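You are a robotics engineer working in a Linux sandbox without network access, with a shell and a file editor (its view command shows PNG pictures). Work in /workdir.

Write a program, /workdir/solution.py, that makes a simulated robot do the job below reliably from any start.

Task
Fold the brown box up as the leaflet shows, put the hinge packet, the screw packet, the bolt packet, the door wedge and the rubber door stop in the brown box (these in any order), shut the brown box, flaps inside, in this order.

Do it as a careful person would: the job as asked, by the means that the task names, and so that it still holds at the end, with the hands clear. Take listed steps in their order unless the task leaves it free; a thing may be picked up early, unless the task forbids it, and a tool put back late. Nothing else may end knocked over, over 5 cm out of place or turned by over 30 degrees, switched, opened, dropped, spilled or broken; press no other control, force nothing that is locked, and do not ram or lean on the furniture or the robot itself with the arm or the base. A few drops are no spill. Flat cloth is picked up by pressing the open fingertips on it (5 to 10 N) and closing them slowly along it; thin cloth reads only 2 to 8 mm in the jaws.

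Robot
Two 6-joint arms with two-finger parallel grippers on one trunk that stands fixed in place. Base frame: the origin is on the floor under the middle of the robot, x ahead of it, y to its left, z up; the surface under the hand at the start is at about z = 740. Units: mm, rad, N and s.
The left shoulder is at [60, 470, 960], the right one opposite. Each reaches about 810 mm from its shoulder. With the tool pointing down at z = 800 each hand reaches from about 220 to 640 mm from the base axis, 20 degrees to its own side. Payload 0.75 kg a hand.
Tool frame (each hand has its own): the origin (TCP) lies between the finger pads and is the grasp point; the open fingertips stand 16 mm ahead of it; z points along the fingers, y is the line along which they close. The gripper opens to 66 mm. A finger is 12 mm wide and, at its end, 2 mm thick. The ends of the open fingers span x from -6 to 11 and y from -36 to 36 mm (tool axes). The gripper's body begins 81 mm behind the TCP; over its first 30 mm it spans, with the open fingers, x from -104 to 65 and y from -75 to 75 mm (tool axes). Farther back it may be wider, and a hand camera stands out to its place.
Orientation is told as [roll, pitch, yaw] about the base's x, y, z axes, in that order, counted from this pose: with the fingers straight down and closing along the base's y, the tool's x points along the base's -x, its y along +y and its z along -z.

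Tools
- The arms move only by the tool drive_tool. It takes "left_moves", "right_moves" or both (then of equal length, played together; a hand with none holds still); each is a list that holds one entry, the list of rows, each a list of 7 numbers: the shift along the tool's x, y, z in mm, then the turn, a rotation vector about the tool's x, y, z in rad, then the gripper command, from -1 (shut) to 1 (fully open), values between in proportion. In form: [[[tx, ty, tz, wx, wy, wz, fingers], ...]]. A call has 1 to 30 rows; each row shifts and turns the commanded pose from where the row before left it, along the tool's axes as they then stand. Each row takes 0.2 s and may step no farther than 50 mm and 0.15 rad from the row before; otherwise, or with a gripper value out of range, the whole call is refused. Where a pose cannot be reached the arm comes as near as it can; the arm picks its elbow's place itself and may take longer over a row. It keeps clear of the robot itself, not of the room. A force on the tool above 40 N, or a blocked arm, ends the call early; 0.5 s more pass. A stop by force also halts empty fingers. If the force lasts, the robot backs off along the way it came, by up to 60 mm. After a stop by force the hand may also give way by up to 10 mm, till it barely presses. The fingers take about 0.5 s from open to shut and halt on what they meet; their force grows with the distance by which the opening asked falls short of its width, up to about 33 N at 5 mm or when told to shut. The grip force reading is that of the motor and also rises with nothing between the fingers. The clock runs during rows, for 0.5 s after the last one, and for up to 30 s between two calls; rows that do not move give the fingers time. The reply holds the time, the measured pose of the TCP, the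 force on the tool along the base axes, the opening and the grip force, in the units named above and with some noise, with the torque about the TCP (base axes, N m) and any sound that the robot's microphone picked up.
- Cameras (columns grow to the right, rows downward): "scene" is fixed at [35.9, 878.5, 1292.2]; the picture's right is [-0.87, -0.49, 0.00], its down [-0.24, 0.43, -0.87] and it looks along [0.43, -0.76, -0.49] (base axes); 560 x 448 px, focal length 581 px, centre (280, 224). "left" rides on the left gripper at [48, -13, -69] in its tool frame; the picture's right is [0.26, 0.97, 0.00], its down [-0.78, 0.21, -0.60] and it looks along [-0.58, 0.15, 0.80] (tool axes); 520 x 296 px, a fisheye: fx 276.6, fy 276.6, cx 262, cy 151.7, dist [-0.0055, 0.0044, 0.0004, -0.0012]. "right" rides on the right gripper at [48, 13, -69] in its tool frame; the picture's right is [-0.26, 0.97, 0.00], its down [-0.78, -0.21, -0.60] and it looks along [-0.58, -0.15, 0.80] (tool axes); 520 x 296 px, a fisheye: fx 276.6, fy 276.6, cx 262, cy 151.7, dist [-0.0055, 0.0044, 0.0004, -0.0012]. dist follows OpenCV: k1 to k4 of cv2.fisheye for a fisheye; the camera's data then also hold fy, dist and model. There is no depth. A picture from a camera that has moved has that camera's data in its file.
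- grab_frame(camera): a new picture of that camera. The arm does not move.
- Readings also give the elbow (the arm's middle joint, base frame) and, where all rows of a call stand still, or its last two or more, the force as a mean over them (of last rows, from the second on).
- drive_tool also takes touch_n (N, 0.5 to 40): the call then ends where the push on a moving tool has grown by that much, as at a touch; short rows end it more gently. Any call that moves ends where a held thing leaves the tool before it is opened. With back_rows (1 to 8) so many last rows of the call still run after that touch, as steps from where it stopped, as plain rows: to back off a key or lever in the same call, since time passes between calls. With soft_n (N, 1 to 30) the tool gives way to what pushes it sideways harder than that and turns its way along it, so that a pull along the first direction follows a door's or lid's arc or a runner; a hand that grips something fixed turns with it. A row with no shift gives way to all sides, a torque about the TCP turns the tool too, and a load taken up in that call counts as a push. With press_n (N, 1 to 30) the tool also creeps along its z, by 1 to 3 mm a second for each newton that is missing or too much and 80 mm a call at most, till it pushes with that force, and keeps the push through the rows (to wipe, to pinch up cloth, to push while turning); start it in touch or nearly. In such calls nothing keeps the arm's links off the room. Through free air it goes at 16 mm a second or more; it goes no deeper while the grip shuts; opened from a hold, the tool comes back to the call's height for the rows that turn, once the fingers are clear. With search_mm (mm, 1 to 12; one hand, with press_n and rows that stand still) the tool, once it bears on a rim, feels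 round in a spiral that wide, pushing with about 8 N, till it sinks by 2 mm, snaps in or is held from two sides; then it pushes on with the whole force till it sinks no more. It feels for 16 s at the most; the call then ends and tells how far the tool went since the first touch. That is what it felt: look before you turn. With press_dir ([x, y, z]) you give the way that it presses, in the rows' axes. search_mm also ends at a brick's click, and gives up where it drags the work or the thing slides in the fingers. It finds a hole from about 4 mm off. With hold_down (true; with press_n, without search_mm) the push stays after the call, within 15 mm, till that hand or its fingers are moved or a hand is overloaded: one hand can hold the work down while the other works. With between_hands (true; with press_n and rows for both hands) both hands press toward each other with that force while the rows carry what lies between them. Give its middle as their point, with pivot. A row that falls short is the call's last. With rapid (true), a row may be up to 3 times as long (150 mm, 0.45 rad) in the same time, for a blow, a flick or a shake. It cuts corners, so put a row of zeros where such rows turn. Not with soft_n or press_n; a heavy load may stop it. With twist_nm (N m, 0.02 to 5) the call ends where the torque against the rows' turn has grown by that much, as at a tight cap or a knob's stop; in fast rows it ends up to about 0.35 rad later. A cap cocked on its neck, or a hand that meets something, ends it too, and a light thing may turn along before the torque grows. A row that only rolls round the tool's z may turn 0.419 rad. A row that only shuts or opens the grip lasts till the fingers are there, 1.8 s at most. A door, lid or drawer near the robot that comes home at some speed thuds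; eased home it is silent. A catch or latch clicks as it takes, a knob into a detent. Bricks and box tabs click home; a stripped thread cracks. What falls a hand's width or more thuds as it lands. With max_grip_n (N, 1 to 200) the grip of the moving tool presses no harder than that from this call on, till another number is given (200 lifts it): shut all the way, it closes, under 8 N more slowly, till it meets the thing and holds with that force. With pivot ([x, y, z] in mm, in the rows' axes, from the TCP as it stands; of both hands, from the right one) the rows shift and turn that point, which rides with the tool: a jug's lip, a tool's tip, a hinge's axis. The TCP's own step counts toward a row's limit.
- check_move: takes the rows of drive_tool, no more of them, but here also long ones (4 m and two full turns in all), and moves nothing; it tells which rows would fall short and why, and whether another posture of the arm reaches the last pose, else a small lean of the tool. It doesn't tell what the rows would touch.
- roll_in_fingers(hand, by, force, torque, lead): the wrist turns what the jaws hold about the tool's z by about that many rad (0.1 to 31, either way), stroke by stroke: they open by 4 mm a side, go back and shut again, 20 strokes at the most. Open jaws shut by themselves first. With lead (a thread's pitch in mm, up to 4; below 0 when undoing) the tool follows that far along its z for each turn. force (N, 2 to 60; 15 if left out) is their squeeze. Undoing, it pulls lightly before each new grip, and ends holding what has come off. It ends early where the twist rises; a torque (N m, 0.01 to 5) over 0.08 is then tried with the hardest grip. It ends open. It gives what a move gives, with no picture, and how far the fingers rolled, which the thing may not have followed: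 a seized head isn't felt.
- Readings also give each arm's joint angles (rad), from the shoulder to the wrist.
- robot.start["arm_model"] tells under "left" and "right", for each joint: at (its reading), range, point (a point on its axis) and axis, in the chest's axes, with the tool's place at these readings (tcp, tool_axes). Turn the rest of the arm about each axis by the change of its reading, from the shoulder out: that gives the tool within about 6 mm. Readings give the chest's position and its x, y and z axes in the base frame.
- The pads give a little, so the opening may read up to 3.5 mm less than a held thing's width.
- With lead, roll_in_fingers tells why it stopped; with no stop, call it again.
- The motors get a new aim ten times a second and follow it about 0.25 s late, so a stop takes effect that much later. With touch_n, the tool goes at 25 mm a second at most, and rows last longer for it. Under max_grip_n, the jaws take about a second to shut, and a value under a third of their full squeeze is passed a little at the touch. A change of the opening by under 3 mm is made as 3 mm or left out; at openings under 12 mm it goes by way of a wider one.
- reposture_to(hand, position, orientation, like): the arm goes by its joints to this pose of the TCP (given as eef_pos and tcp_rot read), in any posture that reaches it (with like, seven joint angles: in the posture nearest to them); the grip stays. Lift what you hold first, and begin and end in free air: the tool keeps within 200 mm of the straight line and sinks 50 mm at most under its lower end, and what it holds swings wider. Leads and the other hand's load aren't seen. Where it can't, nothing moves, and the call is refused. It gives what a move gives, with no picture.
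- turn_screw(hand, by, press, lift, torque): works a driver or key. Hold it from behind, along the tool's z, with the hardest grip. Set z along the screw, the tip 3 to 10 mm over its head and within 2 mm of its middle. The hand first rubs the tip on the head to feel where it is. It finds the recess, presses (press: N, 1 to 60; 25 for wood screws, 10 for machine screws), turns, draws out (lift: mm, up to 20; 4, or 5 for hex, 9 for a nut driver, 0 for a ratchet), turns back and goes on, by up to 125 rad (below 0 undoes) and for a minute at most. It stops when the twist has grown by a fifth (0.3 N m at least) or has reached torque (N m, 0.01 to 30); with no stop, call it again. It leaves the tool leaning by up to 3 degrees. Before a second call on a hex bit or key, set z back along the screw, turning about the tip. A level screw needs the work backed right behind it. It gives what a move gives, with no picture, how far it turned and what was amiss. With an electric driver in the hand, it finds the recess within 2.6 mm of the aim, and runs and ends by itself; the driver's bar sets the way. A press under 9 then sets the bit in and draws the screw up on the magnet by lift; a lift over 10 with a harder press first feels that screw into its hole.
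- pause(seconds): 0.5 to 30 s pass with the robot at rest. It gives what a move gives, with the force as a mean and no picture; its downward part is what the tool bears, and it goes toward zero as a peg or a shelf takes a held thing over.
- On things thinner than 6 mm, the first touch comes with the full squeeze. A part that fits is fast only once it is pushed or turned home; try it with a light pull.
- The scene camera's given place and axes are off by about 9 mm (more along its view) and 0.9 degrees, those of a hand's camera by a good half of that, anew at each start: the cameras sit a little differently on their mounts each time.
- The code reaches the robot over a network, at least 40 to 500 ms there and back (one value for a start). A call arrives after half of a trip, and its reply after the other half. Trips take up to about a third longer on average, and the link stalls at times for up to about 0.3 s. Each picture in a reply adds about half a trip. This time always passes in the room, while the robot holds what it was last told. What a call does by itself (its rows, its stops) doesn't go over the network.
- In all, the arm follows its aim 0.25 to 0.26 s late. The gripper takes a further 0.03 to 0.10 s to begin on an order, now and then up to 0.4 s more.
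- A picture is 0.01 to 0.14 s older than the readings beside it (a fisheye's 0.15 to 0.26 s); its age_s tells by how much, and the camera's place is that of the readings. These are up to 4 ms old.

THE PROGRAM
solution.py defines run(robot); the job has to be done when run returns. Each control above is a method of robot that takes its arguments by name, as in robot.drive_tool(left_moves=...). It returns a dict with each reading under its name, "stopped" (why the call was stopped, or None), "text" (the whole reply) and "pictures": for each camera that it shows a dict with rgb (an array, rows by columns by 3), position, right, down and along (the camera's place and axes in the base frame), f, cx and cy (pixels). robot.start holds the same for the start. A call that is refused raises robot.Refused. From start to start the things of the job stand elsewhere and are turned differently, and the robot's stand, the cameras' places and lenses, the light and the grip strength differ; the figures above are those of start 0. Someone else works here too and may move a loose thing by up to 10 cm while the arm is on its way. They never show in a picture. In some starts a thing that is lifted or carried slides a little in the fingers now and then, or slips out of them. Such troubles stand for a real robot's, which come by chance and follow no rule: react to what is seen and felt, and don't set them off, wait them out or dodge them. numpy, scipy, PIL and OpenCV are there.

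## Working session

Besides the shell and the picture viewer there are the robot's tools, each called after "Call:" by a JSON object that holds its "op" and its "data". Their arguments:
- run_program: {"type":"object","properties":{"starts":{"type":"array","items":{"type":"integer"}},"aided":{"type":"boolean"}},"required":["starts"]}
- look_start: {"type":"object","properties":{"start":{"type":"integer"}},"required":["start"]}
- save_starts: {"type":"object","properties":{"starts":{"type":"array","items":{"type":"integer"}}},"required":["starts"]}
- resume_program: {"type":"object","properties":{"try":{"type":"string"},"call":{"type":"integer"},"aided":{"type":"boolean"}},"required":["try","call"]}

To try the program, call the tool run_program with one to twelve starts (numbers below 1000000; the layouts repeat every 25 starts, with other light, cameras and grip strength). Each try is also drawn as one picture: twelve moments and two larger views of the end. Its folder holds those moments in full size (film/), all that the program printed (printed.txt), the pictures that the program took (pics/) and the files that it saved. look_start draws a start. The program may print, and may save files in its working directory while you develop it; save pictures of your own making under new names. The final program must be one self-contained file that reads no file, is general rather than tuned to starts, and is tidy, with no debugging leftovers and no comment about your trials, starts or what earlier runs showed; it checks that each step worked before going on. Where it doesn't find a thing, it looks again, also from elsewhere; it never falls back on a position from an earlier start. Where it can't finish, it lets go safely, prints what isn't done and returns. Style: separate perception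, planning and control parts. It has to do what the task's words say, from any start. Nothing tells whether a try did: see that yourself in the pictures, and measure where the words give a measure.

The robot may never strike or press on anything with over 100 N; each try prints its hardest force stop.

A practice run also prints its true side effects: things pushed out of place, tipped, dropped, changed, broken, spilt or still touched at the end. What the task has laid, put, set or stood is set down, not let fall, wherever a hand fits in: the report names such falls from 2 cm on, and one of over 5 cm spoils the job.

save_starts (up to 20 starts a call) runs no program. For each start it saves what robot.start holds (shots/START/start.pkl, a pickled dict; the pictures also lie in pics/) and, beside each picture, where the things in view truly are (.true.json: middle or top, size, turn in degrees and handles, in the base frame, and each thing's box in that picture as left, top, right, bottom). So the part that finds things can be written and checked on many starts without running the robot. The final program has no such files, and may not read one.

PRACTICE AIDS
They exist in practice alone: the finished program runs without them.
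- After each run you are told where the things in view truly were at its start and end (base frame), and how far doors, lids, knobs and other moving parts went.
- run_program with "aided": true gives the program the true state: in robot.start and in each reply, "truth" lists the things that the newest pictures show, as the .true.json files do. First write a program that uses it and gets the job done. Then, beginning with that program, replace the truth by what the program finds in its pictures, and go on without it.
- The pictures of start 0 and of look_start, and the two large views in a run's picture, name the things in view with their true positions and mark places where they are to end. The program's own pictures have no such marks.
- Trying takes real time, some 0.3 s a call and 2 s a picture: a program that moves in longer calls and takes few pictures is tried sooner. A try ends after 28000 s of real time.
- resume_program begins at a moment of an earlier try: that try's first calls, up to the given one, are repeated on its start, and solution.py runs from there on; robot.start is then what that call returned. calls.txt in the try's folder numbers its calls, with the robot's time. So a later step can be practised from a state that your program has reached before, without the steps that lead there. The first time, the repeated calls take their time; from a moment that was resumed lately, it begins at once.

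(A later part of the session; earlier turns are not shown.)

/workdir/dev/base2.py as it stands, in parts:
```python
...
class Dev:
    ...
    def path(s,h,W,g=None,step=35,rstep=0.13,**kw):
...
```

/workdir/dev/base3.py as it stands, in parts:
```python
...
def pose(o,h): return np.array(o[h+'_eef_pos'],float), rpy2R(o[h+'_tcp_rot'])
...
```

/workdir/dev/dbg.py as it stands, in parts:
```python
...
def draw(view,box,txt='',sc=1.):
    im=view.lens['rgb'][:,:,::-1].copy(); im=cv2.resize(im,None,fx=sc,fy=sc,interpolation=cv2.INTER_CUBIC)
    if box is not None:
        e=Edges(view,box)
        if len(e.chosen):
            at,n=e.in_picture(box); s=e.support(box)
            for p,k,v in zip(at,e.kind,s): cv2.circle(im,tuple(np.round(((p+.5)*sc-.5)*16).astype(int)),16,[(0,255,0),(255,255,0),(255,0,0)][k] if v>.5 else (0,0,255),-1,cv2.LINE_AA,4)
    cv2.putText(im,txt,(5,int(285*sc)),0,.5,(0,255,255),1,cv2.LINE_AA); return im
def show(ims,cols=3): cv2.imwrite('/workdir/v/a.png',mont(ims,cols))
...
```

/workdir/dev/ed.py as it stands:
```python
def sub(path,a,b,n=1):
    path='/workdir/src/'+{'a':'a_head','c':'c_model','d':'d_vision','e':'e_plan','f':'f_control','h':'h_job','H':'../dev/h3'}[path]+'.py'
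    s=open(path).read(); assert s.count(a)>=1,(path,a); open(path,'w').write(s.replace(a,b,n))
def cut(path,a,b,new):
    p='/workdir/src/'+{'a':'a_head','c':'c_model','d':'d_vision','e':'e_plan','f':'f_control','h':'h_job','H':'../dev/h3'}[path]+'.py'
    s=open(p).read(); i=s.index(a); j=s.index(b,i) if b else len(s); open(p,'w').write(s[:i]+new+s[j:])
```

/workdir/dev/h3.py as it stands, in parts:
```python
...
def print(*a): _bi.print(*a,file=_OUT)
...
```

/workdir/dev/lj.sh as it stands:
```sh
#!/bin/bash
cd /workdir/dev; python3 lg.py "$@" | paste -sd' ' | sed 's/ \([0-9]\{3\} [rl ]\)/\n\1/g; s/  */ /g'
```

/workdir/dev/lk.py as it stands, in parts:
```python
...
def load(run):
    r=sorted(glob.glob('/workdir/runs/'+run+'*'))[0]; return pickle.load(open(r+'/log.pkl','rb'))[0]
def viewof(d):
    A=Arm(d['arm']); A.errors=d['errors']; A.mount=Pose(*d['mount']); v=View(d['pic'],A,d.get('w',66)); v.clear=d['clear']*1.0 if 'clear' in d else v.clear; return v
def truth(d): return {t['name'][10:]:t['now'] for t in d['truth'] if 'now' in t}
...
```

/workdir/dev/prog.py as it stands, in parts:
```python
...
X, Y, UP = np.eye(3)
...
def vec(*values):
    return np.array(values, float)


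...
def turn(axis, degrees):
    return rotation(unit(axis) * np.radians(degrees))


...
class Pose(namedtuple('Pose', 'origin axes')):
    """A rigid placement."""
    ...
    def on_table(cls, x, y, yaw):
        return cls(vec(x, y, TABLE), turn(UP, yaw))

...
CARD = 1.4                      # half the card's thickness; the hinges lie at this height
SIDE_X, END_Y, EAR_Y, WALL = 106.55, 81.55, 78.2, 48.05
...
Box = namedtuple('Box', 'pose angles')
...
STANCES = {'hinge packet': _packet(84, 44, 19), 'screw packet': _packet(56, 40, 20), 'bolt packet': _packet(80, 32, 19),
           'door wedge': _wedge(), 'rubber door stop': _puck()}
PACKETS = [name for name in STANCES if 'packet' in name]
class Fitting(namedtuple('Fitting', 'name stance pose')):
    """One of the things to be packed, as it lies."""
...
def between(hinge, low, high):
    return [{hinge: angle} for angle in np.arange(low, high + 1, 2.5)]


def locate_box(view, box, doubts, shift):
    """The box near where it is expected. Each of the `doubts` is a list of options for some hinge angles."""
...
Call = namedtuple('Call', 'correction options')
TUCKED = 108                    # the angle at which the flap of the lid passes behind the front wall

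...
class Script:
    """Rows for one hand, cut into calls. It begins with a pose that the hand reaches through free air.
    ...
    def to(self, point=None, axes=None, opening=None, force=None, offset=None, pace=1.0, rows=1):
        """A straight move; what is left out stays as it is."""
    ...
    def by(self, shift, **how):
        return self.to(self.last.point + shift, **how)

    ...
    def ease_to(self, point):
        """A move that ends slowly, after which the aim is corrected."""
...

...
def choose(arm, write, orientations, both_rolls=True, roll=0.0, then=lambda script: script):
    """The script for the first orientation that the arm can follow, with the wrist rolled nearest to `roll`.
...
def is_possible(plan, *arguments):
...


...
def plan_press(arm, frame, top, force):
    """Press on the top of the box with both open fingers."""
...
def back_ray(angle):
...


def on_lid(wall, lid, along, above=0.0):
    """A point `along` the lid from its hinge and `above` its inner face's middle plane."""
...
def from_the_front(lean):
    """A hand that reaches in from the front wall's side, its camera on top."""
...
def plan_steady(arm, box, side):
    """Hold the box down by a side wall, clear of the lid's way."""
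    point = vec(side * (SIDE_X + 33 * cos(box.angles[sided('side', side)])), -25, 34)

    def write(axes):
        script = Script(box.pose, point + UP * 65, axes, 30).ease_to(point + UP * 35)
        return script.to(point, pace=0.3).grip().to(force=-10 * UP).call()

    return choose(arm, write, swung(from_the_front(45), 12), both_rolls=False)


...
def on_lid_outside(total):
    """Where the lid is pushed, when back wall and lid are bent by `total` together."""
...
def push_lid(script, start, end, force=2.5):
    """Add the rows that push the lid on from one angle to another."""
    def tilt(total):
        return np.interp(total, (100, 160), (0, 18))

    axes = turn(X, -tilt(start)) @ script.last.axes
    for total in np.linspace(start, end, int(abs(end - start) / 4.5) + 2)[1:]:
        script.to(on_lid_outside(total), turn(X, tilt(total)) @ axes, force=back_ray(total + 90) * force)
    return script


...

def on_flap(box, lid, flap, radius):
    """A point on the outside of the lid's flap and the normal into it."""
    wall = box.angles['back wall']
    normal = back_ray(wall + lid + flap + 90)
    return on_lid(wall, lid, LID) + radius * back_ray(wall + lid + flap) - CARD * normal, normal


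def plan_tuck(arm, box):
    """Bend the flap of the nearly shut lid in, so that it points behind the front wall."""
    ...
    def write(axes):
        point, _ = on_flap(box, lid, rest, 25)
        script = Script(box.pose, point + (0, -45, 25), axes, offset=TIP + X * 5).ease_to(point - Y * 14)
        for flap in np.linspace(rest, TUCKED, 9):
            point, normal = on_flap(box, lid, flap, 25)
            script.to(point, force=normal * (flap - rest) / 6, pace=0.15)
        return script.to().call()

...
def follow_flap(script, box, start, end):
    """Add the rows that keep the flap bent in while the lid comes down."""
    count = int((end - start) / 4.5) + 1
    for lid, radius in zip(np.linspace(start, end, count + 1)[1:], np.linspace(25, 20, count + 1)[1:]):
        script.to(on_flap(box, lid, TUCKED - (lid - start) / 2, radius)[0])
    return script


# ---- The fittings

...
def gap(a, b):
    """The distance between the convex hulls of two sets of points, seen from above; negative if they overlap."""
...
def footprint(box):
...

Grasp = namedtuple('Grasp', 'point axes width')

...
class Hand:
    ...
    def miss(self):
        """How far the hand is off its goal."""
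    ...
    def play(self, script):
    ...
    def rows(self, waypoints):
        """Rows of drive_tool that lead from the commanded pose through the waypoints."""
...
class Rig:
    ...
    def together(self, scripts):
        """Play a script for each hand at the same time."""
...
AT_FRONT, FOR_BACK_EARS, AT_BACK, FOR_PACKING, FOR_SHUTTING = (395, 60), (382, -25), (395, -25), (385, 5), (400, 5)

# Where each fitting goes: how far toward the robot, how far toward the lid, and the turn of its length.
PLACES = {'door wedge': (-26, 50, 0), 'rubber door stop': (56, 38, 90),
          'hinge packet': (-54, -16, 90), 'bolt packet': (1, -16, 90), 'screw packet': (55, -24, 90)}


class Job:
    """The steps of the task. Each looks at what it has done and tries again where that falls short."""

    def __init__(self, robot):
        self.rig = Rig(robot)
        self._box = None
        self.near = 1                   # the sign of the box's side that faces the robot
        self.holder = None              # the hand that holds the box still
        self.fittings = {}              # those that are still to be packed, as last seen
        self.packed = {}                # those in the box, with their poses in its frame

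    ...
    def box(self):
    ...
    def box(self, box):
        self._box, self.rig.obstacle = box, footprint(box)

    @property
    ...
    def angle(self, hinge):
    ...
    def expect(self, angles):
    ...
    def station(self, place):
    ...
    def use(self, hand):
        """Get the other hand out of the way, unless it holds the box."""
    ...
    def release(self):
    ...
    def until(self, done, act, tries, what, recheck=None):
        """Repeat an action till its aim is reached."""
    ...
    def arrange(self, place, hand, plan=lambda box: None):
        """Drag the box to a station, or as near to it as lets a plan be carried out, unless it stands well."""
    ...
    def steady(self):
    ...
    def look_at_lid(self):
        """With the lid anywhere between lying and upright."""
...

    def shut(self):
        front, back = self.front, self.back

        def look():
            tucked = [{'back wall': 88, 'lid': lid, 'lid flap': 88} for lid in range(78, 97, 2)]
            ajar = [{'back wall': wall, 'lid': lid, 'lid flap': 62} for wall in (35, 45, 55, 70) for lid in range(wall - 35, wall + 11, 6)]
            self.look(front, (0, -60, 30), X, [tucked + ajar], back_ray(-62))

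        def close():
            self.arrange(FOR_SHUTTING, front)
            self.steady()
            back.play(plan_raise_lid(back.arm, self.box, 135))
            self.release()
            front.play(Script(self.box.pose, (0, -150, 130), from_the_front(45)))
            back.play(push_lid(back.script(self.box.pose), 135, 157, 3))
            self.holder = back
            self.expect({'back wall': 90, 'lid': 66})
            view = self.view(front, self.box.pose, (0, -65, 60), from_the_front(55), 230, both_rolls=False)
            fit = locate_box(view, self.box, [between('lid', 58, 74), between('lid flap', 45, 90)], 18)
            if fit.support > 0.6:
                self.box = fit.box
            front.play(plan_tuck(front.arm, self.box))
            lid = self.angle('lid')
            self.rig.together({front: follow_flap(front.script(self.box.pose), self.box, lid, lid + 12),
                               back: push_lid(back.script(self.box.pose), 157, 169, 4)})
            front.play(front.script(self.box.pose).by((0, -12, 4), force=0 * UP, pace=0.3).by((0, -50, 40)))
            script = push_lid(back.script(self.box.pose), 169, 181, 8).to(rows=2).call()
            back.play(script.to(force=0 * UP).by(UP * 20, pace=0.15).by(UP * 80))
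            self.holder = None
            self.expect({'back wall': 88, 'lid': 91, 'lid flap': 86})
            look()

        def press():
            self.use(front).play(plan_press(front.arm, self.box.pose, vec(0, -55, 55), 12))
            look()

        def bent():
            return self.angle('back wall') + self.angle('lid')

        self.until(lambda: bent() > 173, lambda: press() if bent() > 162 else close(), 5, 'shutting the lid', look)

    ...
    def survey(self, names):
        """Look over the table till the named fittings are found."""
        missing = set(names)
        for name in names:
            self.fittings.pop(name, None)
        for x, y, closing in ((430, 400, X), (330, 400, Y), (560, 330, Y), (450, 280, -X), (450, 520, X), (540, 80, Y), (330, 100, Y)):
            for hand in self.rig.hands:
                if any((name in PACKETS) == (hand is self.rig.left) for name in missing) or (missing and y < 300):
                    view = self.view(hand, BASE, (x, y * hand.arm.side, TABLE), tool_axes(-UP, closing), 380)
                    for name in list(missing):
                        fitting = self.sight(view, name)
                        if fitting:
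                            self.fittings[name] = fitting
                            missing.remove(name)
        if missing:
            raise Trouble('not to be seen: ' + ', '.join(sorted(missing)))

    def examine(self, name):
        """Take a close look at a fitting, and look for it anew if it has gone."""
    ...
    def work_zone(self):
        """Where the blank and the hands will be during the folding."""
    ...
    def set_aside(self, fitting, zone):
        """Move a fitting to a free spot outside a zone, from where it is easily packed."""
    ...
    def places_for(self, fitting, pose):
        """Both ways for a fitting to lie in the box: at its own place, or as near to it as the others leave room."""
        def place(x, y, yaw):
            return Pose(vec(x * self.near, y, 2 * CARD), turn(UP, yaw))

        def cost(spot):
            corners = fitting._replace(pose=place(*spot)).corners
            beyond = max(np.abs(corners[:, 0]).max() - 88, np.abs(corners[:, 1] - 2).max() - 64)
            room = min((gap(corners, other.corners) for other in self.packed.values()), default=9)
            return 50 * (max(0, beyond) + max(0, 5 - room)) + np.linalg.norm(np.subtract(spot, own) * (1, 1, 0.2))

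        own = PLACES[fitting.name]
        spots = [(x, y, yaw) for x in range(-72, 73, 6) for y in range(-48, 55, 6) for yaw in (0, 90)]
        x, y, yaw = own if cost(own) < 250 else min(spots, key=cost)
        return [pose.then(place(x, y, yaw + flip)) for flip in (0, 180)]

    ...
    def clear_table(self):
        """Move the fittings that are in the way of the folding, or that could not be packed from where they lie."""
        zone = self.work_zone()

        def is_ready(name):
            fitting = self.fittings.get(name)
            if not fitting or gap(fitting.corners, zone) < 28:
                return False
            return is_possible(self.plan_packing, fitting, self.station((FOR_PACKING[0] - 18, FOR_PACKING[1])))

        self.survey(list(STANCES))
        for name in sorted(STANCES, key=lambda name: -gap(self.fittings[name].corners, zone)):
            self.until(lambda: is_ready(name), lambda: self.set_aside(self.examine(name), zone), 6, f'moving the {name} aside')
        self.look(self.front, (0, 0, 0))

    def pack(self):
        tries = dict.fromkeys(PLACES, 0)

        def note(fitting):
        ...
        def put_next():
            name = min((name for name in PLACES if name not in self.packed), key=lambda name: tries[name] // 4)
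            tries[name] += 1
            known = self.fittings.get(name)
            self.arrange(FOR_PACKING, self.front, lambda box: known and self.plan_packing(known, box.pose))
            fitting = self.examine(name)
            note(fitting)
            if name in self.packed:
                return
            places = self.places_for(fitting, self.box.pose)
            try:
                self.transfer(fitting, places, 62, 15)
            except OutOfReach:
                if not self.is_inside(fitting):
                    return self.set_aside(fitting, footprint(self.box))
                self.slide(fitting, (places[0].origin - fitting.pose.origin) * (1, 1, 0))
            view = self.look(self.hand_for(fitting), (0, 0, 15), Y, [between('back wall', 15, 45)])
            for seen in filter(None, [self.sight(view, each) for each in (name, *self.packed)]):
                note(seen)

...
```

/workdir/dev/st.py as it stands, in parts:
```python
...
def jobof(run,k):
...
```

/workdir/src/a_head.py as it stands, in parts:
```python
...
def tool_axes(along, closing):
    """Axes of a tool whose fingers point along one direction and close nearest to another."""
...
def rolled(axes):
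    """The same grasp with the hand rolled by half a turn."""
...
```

```bash
cd /workdir && dev/lj.sh 067_start13 527 575 lrw | cut -c1-190 | head -60; cat dev/x4.py; cat dev/x5.py
```

```text
528 l [280 23 811] [310 24 811] z[2 -45] F[1 -1 3] w30.0 g0 r [337 -367 970] [337 -433 970] z[-0 0] F[4 1 -0] w65.9 g0 -> 404,0,741 y-178 t0 bw23.7 fl71.0
530 l [280 23 807] [310 24 807] z[1 -44] F[-3 4 2] w30.0 g0 r [337 -367 970] [337 -433 970] z[-0 0] F[3 0 -1] w65.9 g0 -> 404,0,741 y-178 t0 bw23.7 fl71.0
532 l [281 21 809] [311 22 809] z[1 -45] F[-2 3 3] w30.0 g0 r [337 -367 970] [337 -433 970] z[-0 0] F[4 2 1] w65.9 g0 -> 404,0,741 y-178 t0 bw23.7 fl71.0
534 l [297 19 776] [298 20 776] z[1 -45] F[-4 4 4] w1.9 g25 r [337 -367 970] [337 -433 970] z[-0 0] F[3 1 0] w65.9 g0 -> 403,0,741 y-178 t0 bw24.2 fl71.0
536 l [296 19 775] [298 19 775] z[2 -45] F[-2 4 14] w1.9 g24 r [337 -367 970] [337 -433 969] z[-0 0] F[2 2 -1] w65.9 g0 -> 403,0,741 y-178 t0 bw24.2 fl71.0
538 l [297 19 775] [299 19 775] z[2 -45] F[-4 3 12] w1.9 g25 r [414 -295 786] [414 -295 786] z[-1 46] F[-1 -0 4] w0.0 g20 -> 403,0,741 y-178 t0 fl71.0 lid4.4 rlw96.4
540 l [297 19 775] [299 19 775] z[2 -45] F[-4 2 13] w1.9 g25 r [407 -17 859] [407 -17 859] z[-0 35] F[-5 -6 2] w0.0 g19 -> 403,0,741 y-178 t0 lid40.8 fl71.0 rlw96.4 llw97.6
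542 l [279 44 838] [315 46 837] z[1 -45] F[3 -5 -5] w36.2 g0 r [407 -16 859] [407 -16 859] z[-0 35] F[-5 -5 2] w0.0 g20 -> 403,1,741 y-178 t0 lid41.1 fl56.0 rlw96.4 llw97.6 bw90.5
544 l [368 148 871] [434 150 870] z[1 -46] F[0 -1 -4] w65.9 g0 r [407 -16 859] [407 -16 859] z[-0 35] F[-5 -5 2] w0.0 g20 -> 403,1,741 y-178 t0 lid41.2 fl56.0 llw97.6 rlw96.4 bw90.5
546 l [368 148 871] [434 151 870] z[1 -46] F[2 -1 -4] w65.9 g0 r [406 4 827] [406 4 827] z[-0 28] F[-6 -6 2] w0.0 g20 -> 403,1,741 y-178 t0 lid65.4 fl56.1 llw97.6 bw90.5 rlw96.4
548 l [387 146 904] [453 149 903] z[2 -56] F[-5 1 2] w65.9 g0 r [406 4 827] [406 4 827] z[-1 28] F[-5 -7 2] w0.0 g20 -> 403,1,741 y-178 t0 lid65.5 fl56.1 llw97.6 bw90.5 rlw96.4
550 look [408.3 4.6 739.3] -177 {'lid flap': 56, 'lid': 64}
551 l [372 137 881] [438 139 878] z[-0 -43] F[-1 1 -4] w65.9 g0 r [406 5 826] [406 5 826] z[-1 28] F[-4 -5 3] w0.0 g20 -> 403,1,741 y-178 t0 lid65.7 fl56.1 llw97.6 bw90.5 rlw96.4
553 l [371 108 850] [437 111 850] z[2 -36] F[-5 4 1] w65.9 g0 r [406 5 826] [406 5 826] z[-1 27] F[-5 -5 3] w0.0 g20 -> 403,1,741 y-178 t0 lid65.7 fl56.1 llw97.6 bw90.5 rlw96.4
555 l [373 98 842] [439 102 842] z[2 -36] F[-5 4 1] w65.9 g0 r [406 5 826] [406 5 826] z[-1 27] F[-4 -6 2] w0.0 g19 -> 403,1,741 y-178 t0 lid65.8 fl56.1 llw97.6 bw90.5 rlw96.4
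557 l [372 85 841] [438 89 841] z[2 -35] F[-5 4 1] w65.9 g0 r [406 5 826] [406 5 826] z[-1 28] F[-4 -5 2] w0.0 g20 -> 403,1,741 y-178 t0 lid65.8 fl56.1 llw97.6 bw90.5 rlw96.4
559 l [371 78 834] [437 82 834] z[2 -35] F[-4 6 2] w65.9 g0 r [406 5 826] [406 5 826] z[-1 28] F[-3 -4 3] w0.0 g20 -> 403,1,741 y-178 t0 fl73.8 lid66.0 llw97.6 bw90.5 rlw96.4
561 l [369 68 830] [434 71 830] z[1 -35] F[-4 8 2] w65.9 g0 r [406 5 826] [406 5 826] z[-1 27] F[-3 -4 2] w0.0 g20 -> 403,0,741 y-178 t0 fl94.0 lid72.8 llw97.5 bw84.9
563 l [369 62 828] [435 65 828] z[2 -35] F[-4 10 1] w65.9 g0 r [406 5 826] [406 5 826] z[-1 27] F[-4 -4 4] w0.0 g19 -> 403,0,741 y-178 t0 fl115.6 lid72.9 llw97.5 bw84.9
565 l [364 64 806] [430 66 807] z[1 -36] F[2 1 3] w65.9 g0 r [413 10 804] [413 10 804] z[-1 26] F[-5 -7 3] w0.0 g20 -> 408,-9,741 y-178 t0 lid85.6 fl91.4 llw97.0 bw87.1
567 l [369 86 805] [435 89 804] z[1 -35] F[5 -4 -5] w65.9 g0 r [412 10 804] [412 10 804] z[-1 26] F[-6 -8 2] w0.0 g20 -> 408,-9,741 y-178 t0 lid85.9 fl91.2 llw97.0 bw87.0
569 l [368 137 844] [434 140 844] z[1 -35] F[6 -4 -3] w65.9 g0 r [412 10 804] [412 10 804] z[-1 26] F[-5 -7 3] w0.0 g20 -> 408,-9,741 y-178 t0 lid85.9 fl91.2 llw97.0 bw87.0 rlw96.4
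571 l [368 137 844] [433 140 844] z[1 -35] F[5 -4 -3] w65.9 g0 r [413 16 799] [413 16 799] z[-0 27] F[-8 -11 20] w0.0 g20 -> 410,-6,741 y-178 t0 lid84.9 fl94.3 llw97.0 bw90.6 rlw96.4
573 l [367 137 845] [433 140 844] z[1 -35] F[3 -3 -2] w65.9 g0 r [413 17 799] [413 17 799] z[-0 27] F[-8 -10 19] w0.0 g20 -> 410,-6,741 y-178 t0 lid84.9 fl94.3 llw97.0 bw90.6 rlw96.4
575 l [367 137 845] [433 141 844] z[1 -35] F[3 -2 -3] w65.9 g0 r [414 18 799] [414 18 799] z[0 27] F[2 2 -0] w0.0 g20 -> 411,-5,741 y-178 t0 lid85.0 fl94.1 llw97.0 bw90.4 rlw96.4
def exp(job):
    hand=job.front; hand.play(plan_roll(hand.arm,job.box.pose,0,13))
    hand.play(take_wall(hand.script(job.box.pose)))
    job.release(); job.use(hand); job.let_go(hand)
    options = [dict(zip(WALLS, (wall, total * share, total * (1 - share)))) for wall in range(0, 61, 10) for total, share in ((15, 0.9), (30, 0.8), (50, 0.7), (75, 0.6), (100, 0.5), (115, 0.45))]
    job.look(hand, (0, -70, 20), doubts=[options])
    job.roll_front_wall()
_steps=Job.steps
Job.steps=lambda job:_steps(job)[:5]+[('exp',lambda:exp(job))]
_ff2=follow_flap
def follow_flap(*a):
    s=_ff2(*a); Rig.ROWS=1; return s
_pl=push_lid
def push_lid(s,a,b,f=2.5):
    if a==169: Rig.ROWS=30
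    return _pl(s,a,b,f)
_steps=Job.steps
def exp(job):
    job.packed={}; job.look(job.front,(0,0,15),Y,[between('back wall',15,45)]); v=job.front.view()
    for n in PLACES:
        f=job.sight(v,n)
        if f and job.lies_well(f): job.packed[n]=f._replace(pose=job.box.pose.inverse().then(f.pose))
        elif f: job.fittings[n]=f
    print(list(job.packed)); job.pack()
def exp2(job):
    u=job.until; job.until=lambda d,a,t,*r:u(d,a,1,*r); job.shut()
Job.steps=lambda job:_steps(job)[:9]+[('exp',lambda:exp(job)),('exp2',lambda:exp2(job))]
PLACES['hinge packet']=(54,-20,90); PLACES['screw packet']=(-54,-20,90)
```

```bash
cd /workdir && dev/lj.sh 070_start25 499 520 lr | cut -c1-170; echo; dev/lj.sh 070_start28 524 534 lr | cut -c1-170; echo; dev/lj.sh 070_start29 524 535 lr | cut -c1-170; grep -n "l 4" runs/070_start25/out.txt | sed -n 1,200p | tail -24 | head -8
```

```text
499 look [399.6 -9.6 738.8] 180 {'back wall': 36}
500 l [120 -24 71] [89 -24 71] z[-0 46] F[-0 -1 3] w30.4 g0 r [60 356 226] [60 422 225] z[0 -1] F[0 -1 -1] w65.7 g0 
501 l [120 -24 69] [90 -24 69] z[-0 45] F[0 -1 2] w30.4 g0 r [60 356 226] [60 422 225] z[0 -1] F[-0 -0 0] w65.7 g0 
502 l [106 -21 35] [104 -21 35] z[0 46] F[2 -3 2] w1.9 g33 r [60 356 226] [60 422 225] z[0 -1] F[-0 0 0] w65.7 g0 
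503 l [106 -21 35] [104 -21 35] z[-0 46] F[-1 0 13] w1.9 g33 r [60 356 226] [60 422 225] z[0 -1] F[-0 -0 -0] w65.7 g0 
504 l [106 -21 35] [104 -21 35] z[-0 46] F[-0 0 12] w1.9 g33 r [3 271 80] [3 271 80] z[0 -46] F[-1 1 3] w0.0 g26 
505 l [106 -21 35] [104 -21 35] z[-0 46] F[-0 1 12] w1.9 g33 r [1 273 78] [1 273 78] z[-0 -45] F[-1 0 -3] w0.0 g26 
506 l [106 -21 34] [104 -21 34] z[-0 46] F[-0 1 11] w1.9 g32 r [-5 14 125] [-5 14 125] z[-2 -35] F[5 5 2] w0.0 g26 
507 l [125 -46 97] [90 -46 97] z[0 45] F[-3 4 -3] w35.7 g0 r [-4 14 124] [-4 14 124] z[-1 -35] F[4 4 2] w0.0 g26 
508 l [33 -149 128] [-33 -150 128] z[-0 46] F[0 -0 -4] w65.7 g0 r [-4 13 124] [-4 13 124] z[-1 -35] F[3 5 2] w0.0 g26 
509 l [33 -149 129] [-33 -150 128] z[-0 46] F[0 -1 -4] w65.7 g0 r [-5 -8 94] [-5 -8 94] z[-1 -28] F[4 6 3] w0.0 g25 
510 l [14 -146 162] [-51 -146 161] z[0 56] F[6 -2 2] w65.7 g0 r [-5 -8 93] [-5 -8 93] z[-1 -28] F[2 2 2] w0.0 g26 
511 look [401.9 -9.4 737.1] 179 {'lid flap': 48, 'lid': 62}
512 l [32 -96 107] [-34 -97 107] z[-0 35] F[5 -4 1] w65.7 g0 r [-2 -8 93] [-2 -8 93] z[-1 -28] F[0 2 2] w0.0 g26 
513 l [43 -53 92] [-23 -52 93] z[0 35] F[6 -9 1] w65.7 g0 r [-2 -8 93] [-2 -8 93] z[-1 -28] F[1 3 2] w0.0 g26 
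514 l [42 -57 77] [-24 -55 78] z[0 36] F[-1 -5 12] w65.7 g0 r [-3 -11 81] [-3 -11 81] z[-1 -27] F[12 20 16] w0.0 g26 
515 l [32 -134 108] [-34 -134 108] z[-0 35] F[-5 4 -2] w65.7 g0 r [-3 -14 72] [-3 -14 72] z[-1 -27] F[3 3 2] w0.0 g26 
516 l [33 -135 109] [-32 -135 109] z[0 35] F[-5 3 -3] w65.7 g0 r [-3 -16 56] [-3 -16 56] z[-1 -27] F[8 8 12] w0.0 g25 
517 l [34 -136 109] [-32 -135 109] z[0 35] F[-5 3 -2] w65.7 g0 r [-4 -15 153] [-4 -15 153] z[-1 -27] F[-0 0 -3] w0.0 g26 
518 l [34 -136 109] [-32 -135 109] z[-0 35] F[-4 3 -2] w65.7 g0 r [55 361 227] [54 427 227] z[-1 -0] F[-3 -1 1] w66.1 g0 
519 l [-4 -189 153] [61 -189 153] z[0 28] F[-3 3 -2] w65.7 g0 r [55 362 228] [54 428 227] z[-1 -0] F[-1 -1 0] w66.1 g0 
520 look [399.2 -26.9 738.7] 178 {'lid flap': 61, 'back wall': 57, 'lid': 46}

524 l [18 -147 165] [-48 -147 165] z[0 55] F[5 -1 3] w65.9 g0 r [-4 -6 89] [-4 -6 89] z[-0 -28] F[4 5 1] w0.0 g22 
525 look [388.8 13.2 738.2] -179 {'lid flap': 59, 'lid': 65}
526 l [34 -101 94] [-32 -101 95] z[-0 34] F[5 -5 1] w65.9 g0 r [-1 -1 89] [-1 -1 89] z[-0 -28] F[3 4 2] w0.0 g23 
527 l [38 -63 82] [-27 -62 82] z[0 35] F[4 -8 2] w65.9 g0 r [0 -1 88] [0 -1 88] z[-0 -28] F[2 5 3] w0.0 g23 
528 l [41 -67 56] [-25 -66 56] z[0 35] F[-1 -2 2] w65.9 g0 r [-3 -8 68] [-3 -8 68] z[-0 -27] F[5 7 3] w0.0 g23 
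529 l [35 -133 99] [-31 -134 99] z[-0 35] F[-5 4 -2] w65.9 g0 r [-3 -8 66] [-3 -8 66] z[-0 -27] F[5 7 3] w0.0 g23 
530 l [36 -134 99] [-30 -134 99] z[0 35] F[-4 3 -4] w65.9 g0 r [-2 -11 48] [-2 -11 48] z[0 -27] F[6 7 9] w0.0 g23 
531 l [36 -134 99] [-29 -135 99] z[0 35] F[-5 3 -3] w65.9 g0 r [-3 -12 151] [-3 -12 151] z[-1 -27] F[-0 0 -3] w0.0 g23 
532 l [37 -134 100] [-29 -135 99] z[0 35] F[-3 2 -2] w65.9 g0 r [56 377 229] [57 443 228] z[-1 -0] F[-5 -2 1] w65.5 g0 
533 l [-2 -185 158] [64 -184 159] z[0 27] F[-5 3 -2] w65.9 g0 r [57 378 228] [59 444 228] z[-0 -0] F[-4 -1 0] w65.5 g0 
534 look [388.3 2.1 738.5] -179 {'lid flap': 90, 'back wall': 87, 'lid': 89}

524 l [13 -145 163] [-52 -145 163] z[0 55] F[6 -2 2] w65.8 g0 r [-8 -6 94] [-8 -6 94] z[-2 -28] F[6 7 3] w0.0 g17 
525 look [390.4 5.6 738.1] -179 {'lid flap': 58, 'lid': 59}
526 l [30 -92 110] [-35 -93 110] z[-1 35] F[3 -4 2] w65.8 g0 r [-5 -6 94] [-5 -6 94] z[-2 -28] F[4 5 1] w0.0 g16 
527 l [33 -93 108] [-33 -94 108] z[-0 35] F[-2 -0 1] w65.8 g0 r [-5 -6 94] [-5 -6 94] z[-2 -28] F[4 5 2] w0.0 g16 
528 l [38 -59 93] [-28 -59 94] z[0 35] F[5 -10 1] w65.8 g0 r [-5 -6 94] [-5 -6 94] z[-2 -28] F[4 5 2] w0.0 g16 
529 l [44 -66 68] [-22 -65 68] z[1 35] F[-1 -3 2] w65.8 g0 r [-7 -10 74] [-7 -10 74] z[-2 -27] F[6 6 4] w0.0 g17 
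530 l [34 -135 109] [-32 -135 109] z[0 35] F[-5 3 -3] w65.8 g0 r [-7 -11 73] [-7 -11 73] z[-2 -27] F[4 4 3] w0.0 g17 
531 l [35 -135 109] [-31 -135 109] z[0 35] F[-5 4 -3] w65.8 g0 r [-6 -10 47] [-6 -10 47] z[-1 -26] F[4 4 4] w0.0 g17 
532 l [35 -136 109] [-31 -135 109] z[0 35] F[-4 4 -2] w65.8 g0 r [-7 -12 156] [-7 -12 156] z[-2 -28] F[-0 0 -4] w0.0 g17 
533 l [35 -136 109] [-31 -136 109] z[0 35] F[-4 3 -2] w65.8 g0 r [50 376 231] [52 441 231] z[-2 0] F[-5 -2 2] w65.8 g0 
534 l [-3 -187 154] [62 -187 154] z[0 28] F[-4 4 -1] w65.8 g0 r [52 376 230] [54 442 230] z[-1 0] F[-4 -2 -0] w65.8 g0 
535 look [390.5 1.2 739. ] -180 {'lid flap': 91, 'back wall': 87, 'lid': 91}
18:112 l 403,147,-158 d[3. 1.] -0 s1.00/81 *rs 34/34
19:121 l 404,146,-158 d[3. 2.] 0 s1.00/69 *rs 52/50
20:129 l 403,146,-158 d[5. 2.] -0 s0.99/182 *rs 72/71
45:287 l 401,54,179 d[4. 3.] 0 s0.97/130 
47:305 l 401,51,179 d[5. 4.] -0 s0.98/192 *fw 90/90 *wt 87/77 *iw 93/102
49:309 l 401,52,179 d[4. 3.] -0 s0.98/190 *fw 90/89 *wt 91/88 *iw 94/91
62:== 7 raise the back wall and the lid call 408 t 1008.5 real 2091 cpu 135
66:== 8 put the fittings in the box call 427 t 1067.9 real 2223 cpu 142
```

```bash
cd /workdir && python3 - <<'P'
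import sys; sys.path.insert(0,'dev')
from ed import *
# 1 obstacle
sub('h','''        self._box, self.rig.obstacle = box, footprint(box)
''','''        self._box, self.rig.obstacle = box, room_taken(box)
''')
sub('e','''Grasp = namedtuple(''','''def room_taken(box):
    """Points for the hands to keep clear of; a half-raised lid is taken to stand rather high."""
    if not 14 < box.angles.get('back wall', 0) < 60:
        return footprint(box)
    return np.vstack([footprint(box), footprint(Box(box.pose, {**box.angles, 'back wall': 48, 'lid': 8}))])


Grasp = namedtuple(''')
sub('h',"(0, 0, 15), Y, [between('back wall', 15, 45)])","(0, 0, 15), Y)")
# 2 survey
sub('h',"for x, y, closing in ((430, 400, X), (330, 400, Y), (560, 330, Y), (450, 280, -X), (450, 520, X), (540, 80, Y), (330, 100, Y)):","for x, y, closing in SURVEY:")
sub('h','''

class Job:''','''
# Spots that the hand cameras look at in search of the fittings: x, y toward the hand's side, and how the fingers close.
SURVEY = ((380, 360, Y), (540, 360, X), (420, 480, Y), (620, 280, X), (300, 360, Y), (660, 280, Y), (500, 320, X),
          (340, 0, Y), (500, 560, Y), (500, 40, Y), (300, 440, Y), (700, 400, Y), (450, 280, -X), (540, 120, X), (330, 120, Y))


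class Job:''')
# 3 mirror
sub('h',"return Pose(vec(x * self.near, y, 2 * CARD), turn(UP, yaw))","return Pose(vec(x * self.near, 3 + y * self.near, 2 * CARD), turn(UP, yaw))")
sub('h','''# Where each fitting goes: how far toward the robot, how far toward the lid, and the turn of its length.
PLACES = {'door wedge': (-26, 50, 0), 'rubber door stop': (56, 38, 90),
          'hinge packet': (-54, -16, 90), 'bolt packet': (1, -16, 90), 'screw packet': (55, -24, 90)}''','''# Where each fitting goes in the box: how far toward the robot, how far to its right, and the turn of its length.
PLACES = {'door wedge': (-26, 47, 0), 'rubber door stop': (56, 35, 90),
          'hinge packet': (-54, -19, 90), 'bolt packet': (1, -19, 90), 'screw packet': (55, -27, 90)}''')
sub('h',"for y in range(-48, 55, 6)","for y in range(-48, 49, 6)")
P
./mk.sh; cat > dev/t3.py <<'P'
from st import *
import time
for run in ('070_start30','070_start27','070_start28'):
  job,L,S=jobof(run,1); zone=job.work_zone(); print(run,job.near)
  for name in PLACES:
    s=1 if name in PACKETS else -1; t=time.time(); rows=[]
    for y in range(320,541,40):
      r=''
      for x in range(300,541,40):
        f=Fitting(name,STANCES[name][0],Pose.on_table(x,y*s,90 if s>0 else 180))
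        r+=str(int(is_possible(job.plan_packing,f,job.station((FOR_PACKING[0]-18,FOR_PACKING[1]))))+int(is_possible(job.plan_packing,f,job.station(FOR_PACKING)))) if gap(f.corners,zone)>40 else '.'
      rows.append(r)
    print('  %-18s'%name,' '.join(rows),round(time.time()-t))
P
cd dev; python3 t3.py; cat t2.py
```

```text
070_start30 -1
  door wedge         .....22 2222222 2222222 2222222 2222222 2222222 3
  rubber door stop   2....22 2222222 2222222 2222222 2222222 2222222 4
  hinge packet       ....... ....... ....... 2222222 2222222 2222222 2
  bolt packet        ....... ....... ......2 2222222 2222222 2222222 2
  screw packet       ....... ....... ......2 2222222 2222222 2222222 2
070_start27 -1
  door wedge         ....... ....... 22....2 2222222 2222222 2222222 2
  rubber door stop   ....... 2...... 222..22 2222222 2222222 2222222 2
  hinge packet       ....... ....... ....... 2222222 2222222 2222222 2
  bolt packet        ....... ....... ......2 2222222 2222222 2222222 2
  screw packet       ....... ....... ......2 2222222 2222222 2222222 2
070_start28 1
  door wedge         ....... ....... ......2 2222222 2222222 2222222 1
  rubber door stop   ....... ....... ......2 2222222 2222222 2222222 2
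  hinge packet       ....... 2222222 2222222 2222222 2222222 2222222 4
  bolt packet        ....... 2222222 2222222 2222222 2222222 2222222 4
  screw packet       ......2 2222222 2222222 2222222 2222222 2222222 4
from st import *
import json
job,L,S=jobof('070_start33',1)
pics={d['arm']:d['pic'] for k,n,d in L if k=='f'}
P=[]
for f in glob.glob('../shots/*/pics/*scene.true.json')+glob.glob('../shots/*/*scene*.true.json'):
    T=json.load(open(f)); T=T['things'] if isinstance(T,dict) else T
    P+=[(t['name'],*t['centre'][:2]) for t in T if t['name'] in STANCES]
for n in STANCES:
    a=np.array([p[1:] for p in P if p[0]==n]); print(n,len(a),a.min(0),a.max(0))
h=job.rig.left; arm=h.arm
G=np.array([(x,y,TABLE) for x in range(200,781,20) for y in range(-60,621,20)],float)
G=G[(np.hypot(G[:,0]-60,G[:,1]-470)<730)&~((G[:,0]>660)&(G[:,1]<140))]
ring=np.array([(45*cos(a),45*sin(a),z) for a in range(0,360,30) for z in (0,20)])
v=View(pics['left'],arm)
def cover(x,y,cl,d=380,roll=0):
    try: sc=plan_look(arm,BASE,vec(x,y,TABLE),tool_axes(-UP,cl),d,roll)
    except OutOfReach: return None
    v.camera=tool_of(sc.goals[-1]).then(arm.mount)
    px=v.pixels(G[:,None]+ring); ok=(sample(v.clear,px)>0.5).all(1)
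    return ok&(v.lens['f']/np.linalg.norm(G-v.camera.origin,axis=1)>0.6)
C={}
for x in range(300,701,40):
  for y in range(0,561,40):
    for nm,cl in (('X',X),('Y',Y)):
        a=cover(x,y,cl,roll=-1); b=cover(x,y,cl,roll=1)
        if a is not None: C[x,y,nm]=a&b
def pr(c):
    for x in range(780,199,-20): print('%3d'%x,''.join(' ' if not (m:=(G[:,0]==x)&(G[:,1]==y)).any() else str(min(9,c[m][0])) for y in range(620,-61,-20)))
pr(sum(cover(x,y,c)*1 for x,y,c in ((430, 400, X), (330, 400, Y), (560, 330, Y), (450, 280, -X), (450, 520, X), (540, 80, Y), (330, 100, Y))))
W=np.array([sum(np.exp(-((p[1]-g[0])**2+(abs(p[2])-g[1])**2)/5000) for p in P) for g in G])+0.15
cnt=np.zeros(len(G),int)
for i in range(12):
    w=W*0.04**cnt; k=max(C,key=lambda k:(w*C[k]).sum()); cnt+=C[k]; print(k,(cnt==0).sum(),(cnt<2).sum(),round((W*(cnt>0)).sum()/W.sum(),3))
pr(cnt)
```

```bash
cd /workdir && python3 - <<'P'
import sys; sys.path.insert(0,'dev')
from ed import *
sub('h',"or (missing and y < 300)","or (missing and y < 200)")
cut('h','''        def is_ready(name):''','''        self.look(self.front, (0, 0, 0))

    def pack''','''        def is_ready(name):
            fitting = self.fittings.get(name)
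            if not fitting or gap(fitting.corners, zone) < 28:
                return False
            return tries[name] > 2 or is_possible(self.plan_packing, fitting, self.station((FOR_PACKING[0] - 18, FOR_PACKING[1])))

        def move(name):
            tries[name] += 1
            self.set_aside(self.examine(name), zone)

        self.survey(list(STANCES))
        for name in sorted(STANCES, key=lambda name: -gap(self.fittings[name].corners, zone)):
            self.until(lambda: is_ready(name), lambda: move(name), 8, f'moving the {name} aside')
''')
sub('h','''        zone = self.work_zone()
''','''        zone, tries = self.work_zone(), dict.fromkeys(STANCES, 0)
''')
cut('h','''    def shut(self):''','''    # ---- The fittings''','''    def shut(self):
        front, back = self.front, self.back
        tucked = [{'back wall': 88, 'lid': lid, 'lid flap': 88} for lid in range(78, 97, 2)]

        def bent():
            return self.angle('back wall') + self.angle('lid')

        def look():
            ajar = [{'back wall': wall, 'lid': lid, 'lid flap': 55} for wall in (35, 45, 55, 70) for lid in range(wall - 35, wall + 11, 6)]
            self.look(front, (0, -60, 30), X, [tucked + ajar, between('lid flap', 20, 90)], back_ray(-62))

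        def look_at_flap(shut_options):
            held = [{'back wall': 90, 'lid': lid, 'lid flap': flap} for lid in range(58, 75, 2) for flap in range(40, 81, 5)]
            view = self.view(front, self.box.pose, (0, -65, 60), from_the_front(55), 230, both_rolls=False)
            fit = locate_box(view, self.box, [held + shut_options], 24)
            if fit.support > 0.6:
                self.box = fit.box

        def tuck():
            """From the nearly shut lid: guide the flap in, push the lid home, and see whether it stays there."""
            front.play(plan_tuck(front.arm, self.box))
            lid = self.angle('lid')
            self.rig.together({front: follow_flap(front.script(self.box.pose), self.box, lid, lid + 12),
                               back: push_lid(back.script(self.box.pose), NEARLY_SHUT, NEARLY_SHUT + 12, 4)})
            end = NEARLY_SHUT + 12 if back.miss[2] > 8 else 181
            front.play(front.script(self.box.pose).by((0, -12, 4), force=0 * UP, pace=0.3).by((0, -50, 40)))
            if end > 180:
                back.play(push_lid(back.script(self.box.pose), NEARLY_SHUT + 12, end, 8).to(rows=2))
                self.expect({'back wall': 88, 'lid': 91, 'lid flap': 86})
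            back.play(push_lid(back.script(self.box.pose).to(force=0 * UP), end, NEARLY_SHUT, 1.5))
            look_at_flap(tucked)

        def close():
            self.arrange(FOR_SHUTTING, front)
            self.steady()
            leaning = max(124, 92 + self.angle('lid'))
            back.play(plan_raise_lid(back.arm, self.box, leaning))
            self.release()
            front.play(Script(self.box.pose, (0, -150, 130), from_the_front(45)))
            back.play(push_lid(back.script(self.box.pose), leaning, NEARLY_SHUT, 3))
            self.holder = back
            self.expect({'back wall': 90, 'lid': 66})
            look_at_flap([])
            for _ in range(4):
                if bent() < 165:
                    tuck()
            back.play(back.script().by(UP * 70, force=0 * UP))
            self.holder = None
            look()

        def press():
            self.use(front).play(plan_press(front.arm, self.box.pose, vec(0, -55, 55), 12))
            look()

        self.look_at_lid()
        self.until(lambda: bent() > 173, lambda: press() if bent() > 162 else close(), 5, 'shutting the lid', look)

''')
sub('e','''TUCKED = 108 ''','''NEARLY_SHUT = 157               # how far back wall and lid are bent together when the flap is taken in hand
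TUCKED = 108 ''')
sub('e',"-25, 34)","-34, 34)")
cut('e','def push_lid(','def on_flap(','''BEHIND_LID = tool_axes(-back_ray(45), Y)


def push_lid(script, start, end, force=2.5):
    """Add the rows that push the lid on from one angle to another."""
    axes = max((BEHIND_LID, rolled(BEHIND_LID)), key=lambda axes: axes[:, 0] @ script.last.axes[:, 0])
    for total in np.linspace(start, end, int(abs(end - start) / 4.5) + 2)[1:]:
        tilt = np.interp(total, (100, 160), (0, 18))
        script.to(on_lid_outside(total), turn(X, tilt) @ axes, force=back_ray(total + 90) * force, pace=0.4)
    return script


def plan_raise_lid(arm, box, total):
    """Get behind the lid with shut fingers and push it up.

    A lid that is bent already would catch its wings on the ears, unless the back wall is pushed upright first.
    """
    wall, lid = box.angles['back wall'], box.angles.get('lid', 0)
    _, y, z = on_lid(wall, lid, 115) - Y * END_Y
    start = np.degrees(np.arctan2(z, y))

    def by_the_lid(axes):
        behind = on_lid_outside(start) + (0, 60, -20)
        script = Script(box.pose, behind * (1, 1, 0) + UP * (z + 110), axes, 0).ease_to(behind)
        return push_lid(script.to(on_lid_outside(start) - UP * 20), start, total, 2)

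    def by_its_hinge(axes):
        behind = on_lid(wall, lid, 12, -3) + Y * 30
        script = Script(box.pose, behind + (0, 60, 130), axes, 0).ease_to(behind)
        for bend in np.linspace(wall, 90, 8):
            script.to(on_lid(bend, lid, 12, -3), force=back_ray(bend + lid + 90) * 4, pace=0.3)
        return push_lid(script, total, total, 2)

    return choose(arm, by_its_hinge if lid > 22 else by_the_lid, [BEHIND_LID])


''')
sub('e','''        point, _ = on_flap(box, lid, rest, 25)''','''        point, _ = on_flap(box, lid, rest, 28)''')
sub('e','''on_flap(box, lid, flap, 25)''','''on_flap(box, lid, flap, 28)''')
sub('e','np.linspace(25, 20, count + 1)','np.linspace(28, 26, count + 1)')
P
./mk.sh; grep -n "def tool_axes" -A12 src/a_head.py; grep -n "def rolled" -A4 src/a_head.py; cat dev/lk.py
```

```text
64:def tool_axes(along, closing):
65-    """Axes of a tool whose fingers point along one direction and close nearest to another."""
66-    z = unit(along)
67-    y = unit(closing - z * np.dot(closing, z))
68-    return np.column_stack([np.cross(y, z), y, z])
69-
70-
71-def rolled(axes):
72-    """The same grasp with the hand rolled by half a turn."""
73-    return axes * [-1, -1, 1]
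74-
75-
76-class Pose(namedtuple('Pose', 'origin axes')):
71:def rolled(axes):
72-    """The same grasp with the hand rolled by half a turn."""
73-    return axes * [-1, -1, 1]
74-
75-
# lk.py run:call ... : redo logged looks and draw them
from dbg import *
def load(run):
    r=sorted(glob.glob('/workdir/runs/'+run+'*'))[0]; return pickle.load(open(r+'/log.pkl','rb'))[0]
def viewof(d):
    A=Arm(d['arm']); A.errors=d['errors']; A.mount=Pose(*d['mount']); v=View(d['pic'],A,d.get('w',66)); v.clear=d['clear']*1.0 if 'clear' in d else v.clear; return v
def truth(d): return {t['name'][10:]:t['now'] for t in d['truth'] if 'now' in t}
if __name__=='__main__':
    ims=[]
    for a in sys.argv[1:]:
        run,n=a.split(':'); d=[d for k,m,d in load(run) if k=='l' and m==int(n)][0]; v=viewof(d)
        f=locate_box(v,Box(Pose(*d['box'][0]),d['box'][1]),d['doubts'],d['shift']); T=truth(d)
        ims.append(draw(v,f.box,a+' '+' '.join('%.0f/%.0f'%(f.box.angles[h],T.get(h,-99)) for o in d['doubts'] for h in o[0]),1.2))
    show(ims,2)
```

```bash
cd /workdir && python3 - <<'P'
import sys; sys.path.insert(0,'dev')
from ed import *
sub('e',"force=back_ray(total + 90) * force, pace=0.4)","force=back_ray(total + 90) * force)")
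sub('e',"        return push_lid(script, total, total, 2)","        return push_lid(script.to(on_lid_outside(total), pace=0.3), total, total, 2)")
P
./mk.sh; cat > dev/t4.py <<'P'
from lk import *
import time
tucked = [{'back wall': 88, 'lid': lid, 'lid flap': 88} for lid in range(78, 97, 2)]
held = [{'back wall': 90, 'lid': lid, 'lid flap': flap} for lid in range(58, 75, 2) for flap in range(40, 81, 5)]
ajar = [{'back wall': wall, 'lid': lid, 'lid flap': 55} for wall in (35, 45, 55, 70) for lid in range(wall - 35, wall + 11, 6)]
def go(a,doubts,exp=None):
    run,n=a.split(':'); d=[d for k,m,d in load('070_start'+run) if k=='l' and m==int(n)][0]; v=viewof(d); t=time.time()
    f=locate_box(v,Box(Pose(*d['box'][0]),{**d['box'][1],**(exp or {})}),doubts,24); T=truth(d)
    print(a,'s%.2f/%d'%(f.support,f.count),np.round(f.box.pose.origin-d['fit'][0][0],1),' '.join('%s %.0f(%.0f)/%.0f'%(h,f.box.angles[h],d['fit'][1][h],T.get(h,-99)) for h in tucked[0]),round(time.time()-t,1))
for a in '25:511 27:528 28:525 29:525 32:525 42:521'.split(): go(a,[held]); go(a,[held+tucked],{'back wall': 88, 'lid': 91, 'lid flap': 86})
for a in '25:520 25:522 25:534 25:555 25:586 27:537 27:539 28:534 29:535 32:535 42:530'.split(): go(a,[tucked+ajar,between('lid flap',20,90)])
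P
cd dev; python3 t4.py
```

```text
25:511 s0.94/88 [-0.8  0.9  2.5] back wall 92(91)/90 lid 62(62)/64 lid flap 55(48)/52 4.1
25:511 s0.94/88 [-0.9  0.9  2.4] back wall 92(91)/90 lid 62(62)/64 lid flap 54(48)/52 3.9
27:528 s0.80/71 [-0.   0.   0.1] back wall 92(91)/90 lid 66(67)/67 lid flap 61(56)/57 3.4
27:528 s0.80/71 [-0.   0.1  0.1] back wall 92(91)/90 lid 66(67)/67 lid flap 61(56)/57 3.7
28:525 s0.61/51 [-1.5  0.1  0.4] back wall 93(92)/90 lid 61(65)/66 lid flap 49(59)/50 3.3
28:525 s0.51/43 [-2.4  0.9  2.1] back wall 94(92)/90 lid 82(65)/66 lid flap 88(59)/50 3.7
29:525 s0.90/79 [-0.5  0.7  2.1] back wall 93(92)/90 lid 61(59)/63 lid flap 71(58)/56 3.7
29:525 s0.91/78 [-0.7  0.5  1.6] back wall 92(92)/90 lid 61(59)/63 lid flap 61(58)/56 3.9
32:525 s0.86/75 [ 0.  -0.2 -0.1] back wall 92(92)/90 lid 66(66)/67 lid flap 60(59)/55 4.1
32:525 s0.86/75 [ 0.  -0.1 -0. ] back wall 92(92)/90 lid 66(66)/67 lid flap 60(59)/55 4.1
42:521 s0.86/71 [-0.1 -0.2 -0.2] back wall 93(92)/90 lid 66(67)/68 lid flap 61(60)/57 4.1
42:521 s0.86/71 [-0.1 -0.1 -0.1] back wall 93(92)/90 lid 66(67)/68 lid flap 61(60)/57 4.7
25:520 s0.88/167 [ 0.2 -0.3 -0.2] back wall 55(57)/-99 lid 47(46)/-99 lid flap 44(61)/47 3.7
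25:522 s1.00/105 [-0.1  0.1  0.2] back wall 45(44)/-99 lid 51(51)/49 lid flap 72(62)/47 3.0
25:534 s0.89/169 [-0.  0.  0.] back wall 55(55)/-99 lid 46(45)/-99 lid flap 43(60)/47 3.4
25:555 s0.93/153 [ 0.1  0.1 -0. ] back wall 56(55)/-99 lid 41(45)/-99 lid flap 23(60)/18 2.9
25:586 s0.32/46 [  5.2 -50.    0.2] back wall 87(53)/-99 lid 83(50)/52 lid flap 74(62)/17 2.8
27:537 s0.70/87 [-0. -0.  0.] back wall 88(88)/-99 lid 88(88)/94 lid flap 89(88)/86 2.9
27:539 s0.82/92 [ 0.3 -0.  -0. ] back wall 86(86)/-99 lid 94(94)/94 lid flap 66(88)/86 2.1
28:534 s0.87/106 [-0. -0. -0.] back wall 87(87)/-99 lid 89(89)/94 lid flap 90(90)/86 2.4
29:535 s0.91/111 [ 0.  -0.  -0.1] back wall 87(87)/-99 lid 91(91)/94 lid flap 91(91)/85 2.7
32:535 s0.86/103 [-0. -0. -0.] back wall 89(89)/-99 lid 87(87)/94 lid flap 86(90)/86 2.9
42:530 s0.85/106 [-0.  0.  0.] back wall 86(86)/-99 lid 88(88)/92 lid flap 89(92)/88 2.1
```

```bash
cd /workdir/dev && cat > t5.py <<'P'
from lk import *
tucked = [{'back wall': 88, 'lid': lid, 'lid flap': 88} for lid in range(78, 97, 2)]
held = [{'back wall': 90, 'lid': lid, 'lid flap': flap} for lid in range(58, 75, 2) for flap in range(40, 81, 5)]
ims=[]
for a,D,sh in (('28:525',None,18),('28:525',[held],24),('28:525',[held],18),('29:525',[held],24)):
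    run,n=a.split(':'); d=[d for k,m,d in load('070_start'+run) if k=='l' and m==int(n)][0]; v=viewof(d)
    f=locate_box(v,Box(Pose(*d['box'][0]),d['box'][1]),D or d['doubts'],sh); T=truth(d)
    ims.append(draw(v,f.box,a+' s%.2f '%f.support+' '.join('%.0f/%.0f'%(f.box.angles[h],T.get(h,-99)) for h in tucked[0]),1.5)); print(f.box.pose.origin,f.box.pose.yaw,f.box.pose.axes[2])
show(ims,2)
P
python3 t5.py
```

```text
[388.81  13.17 738.22] -178.8213501751938 [-0.   -0.01  1.  ]
[387.32  13.25 738.67] -179.02384262030426 [-0.   -0.01  1.  ]
[387.16  13.15 738.46] -179.02678780590117 [-0.   -0.01  1.  ]
[389.88   6.31 740.18] -179.1998076854153 [ 0. -0.  1.]
```

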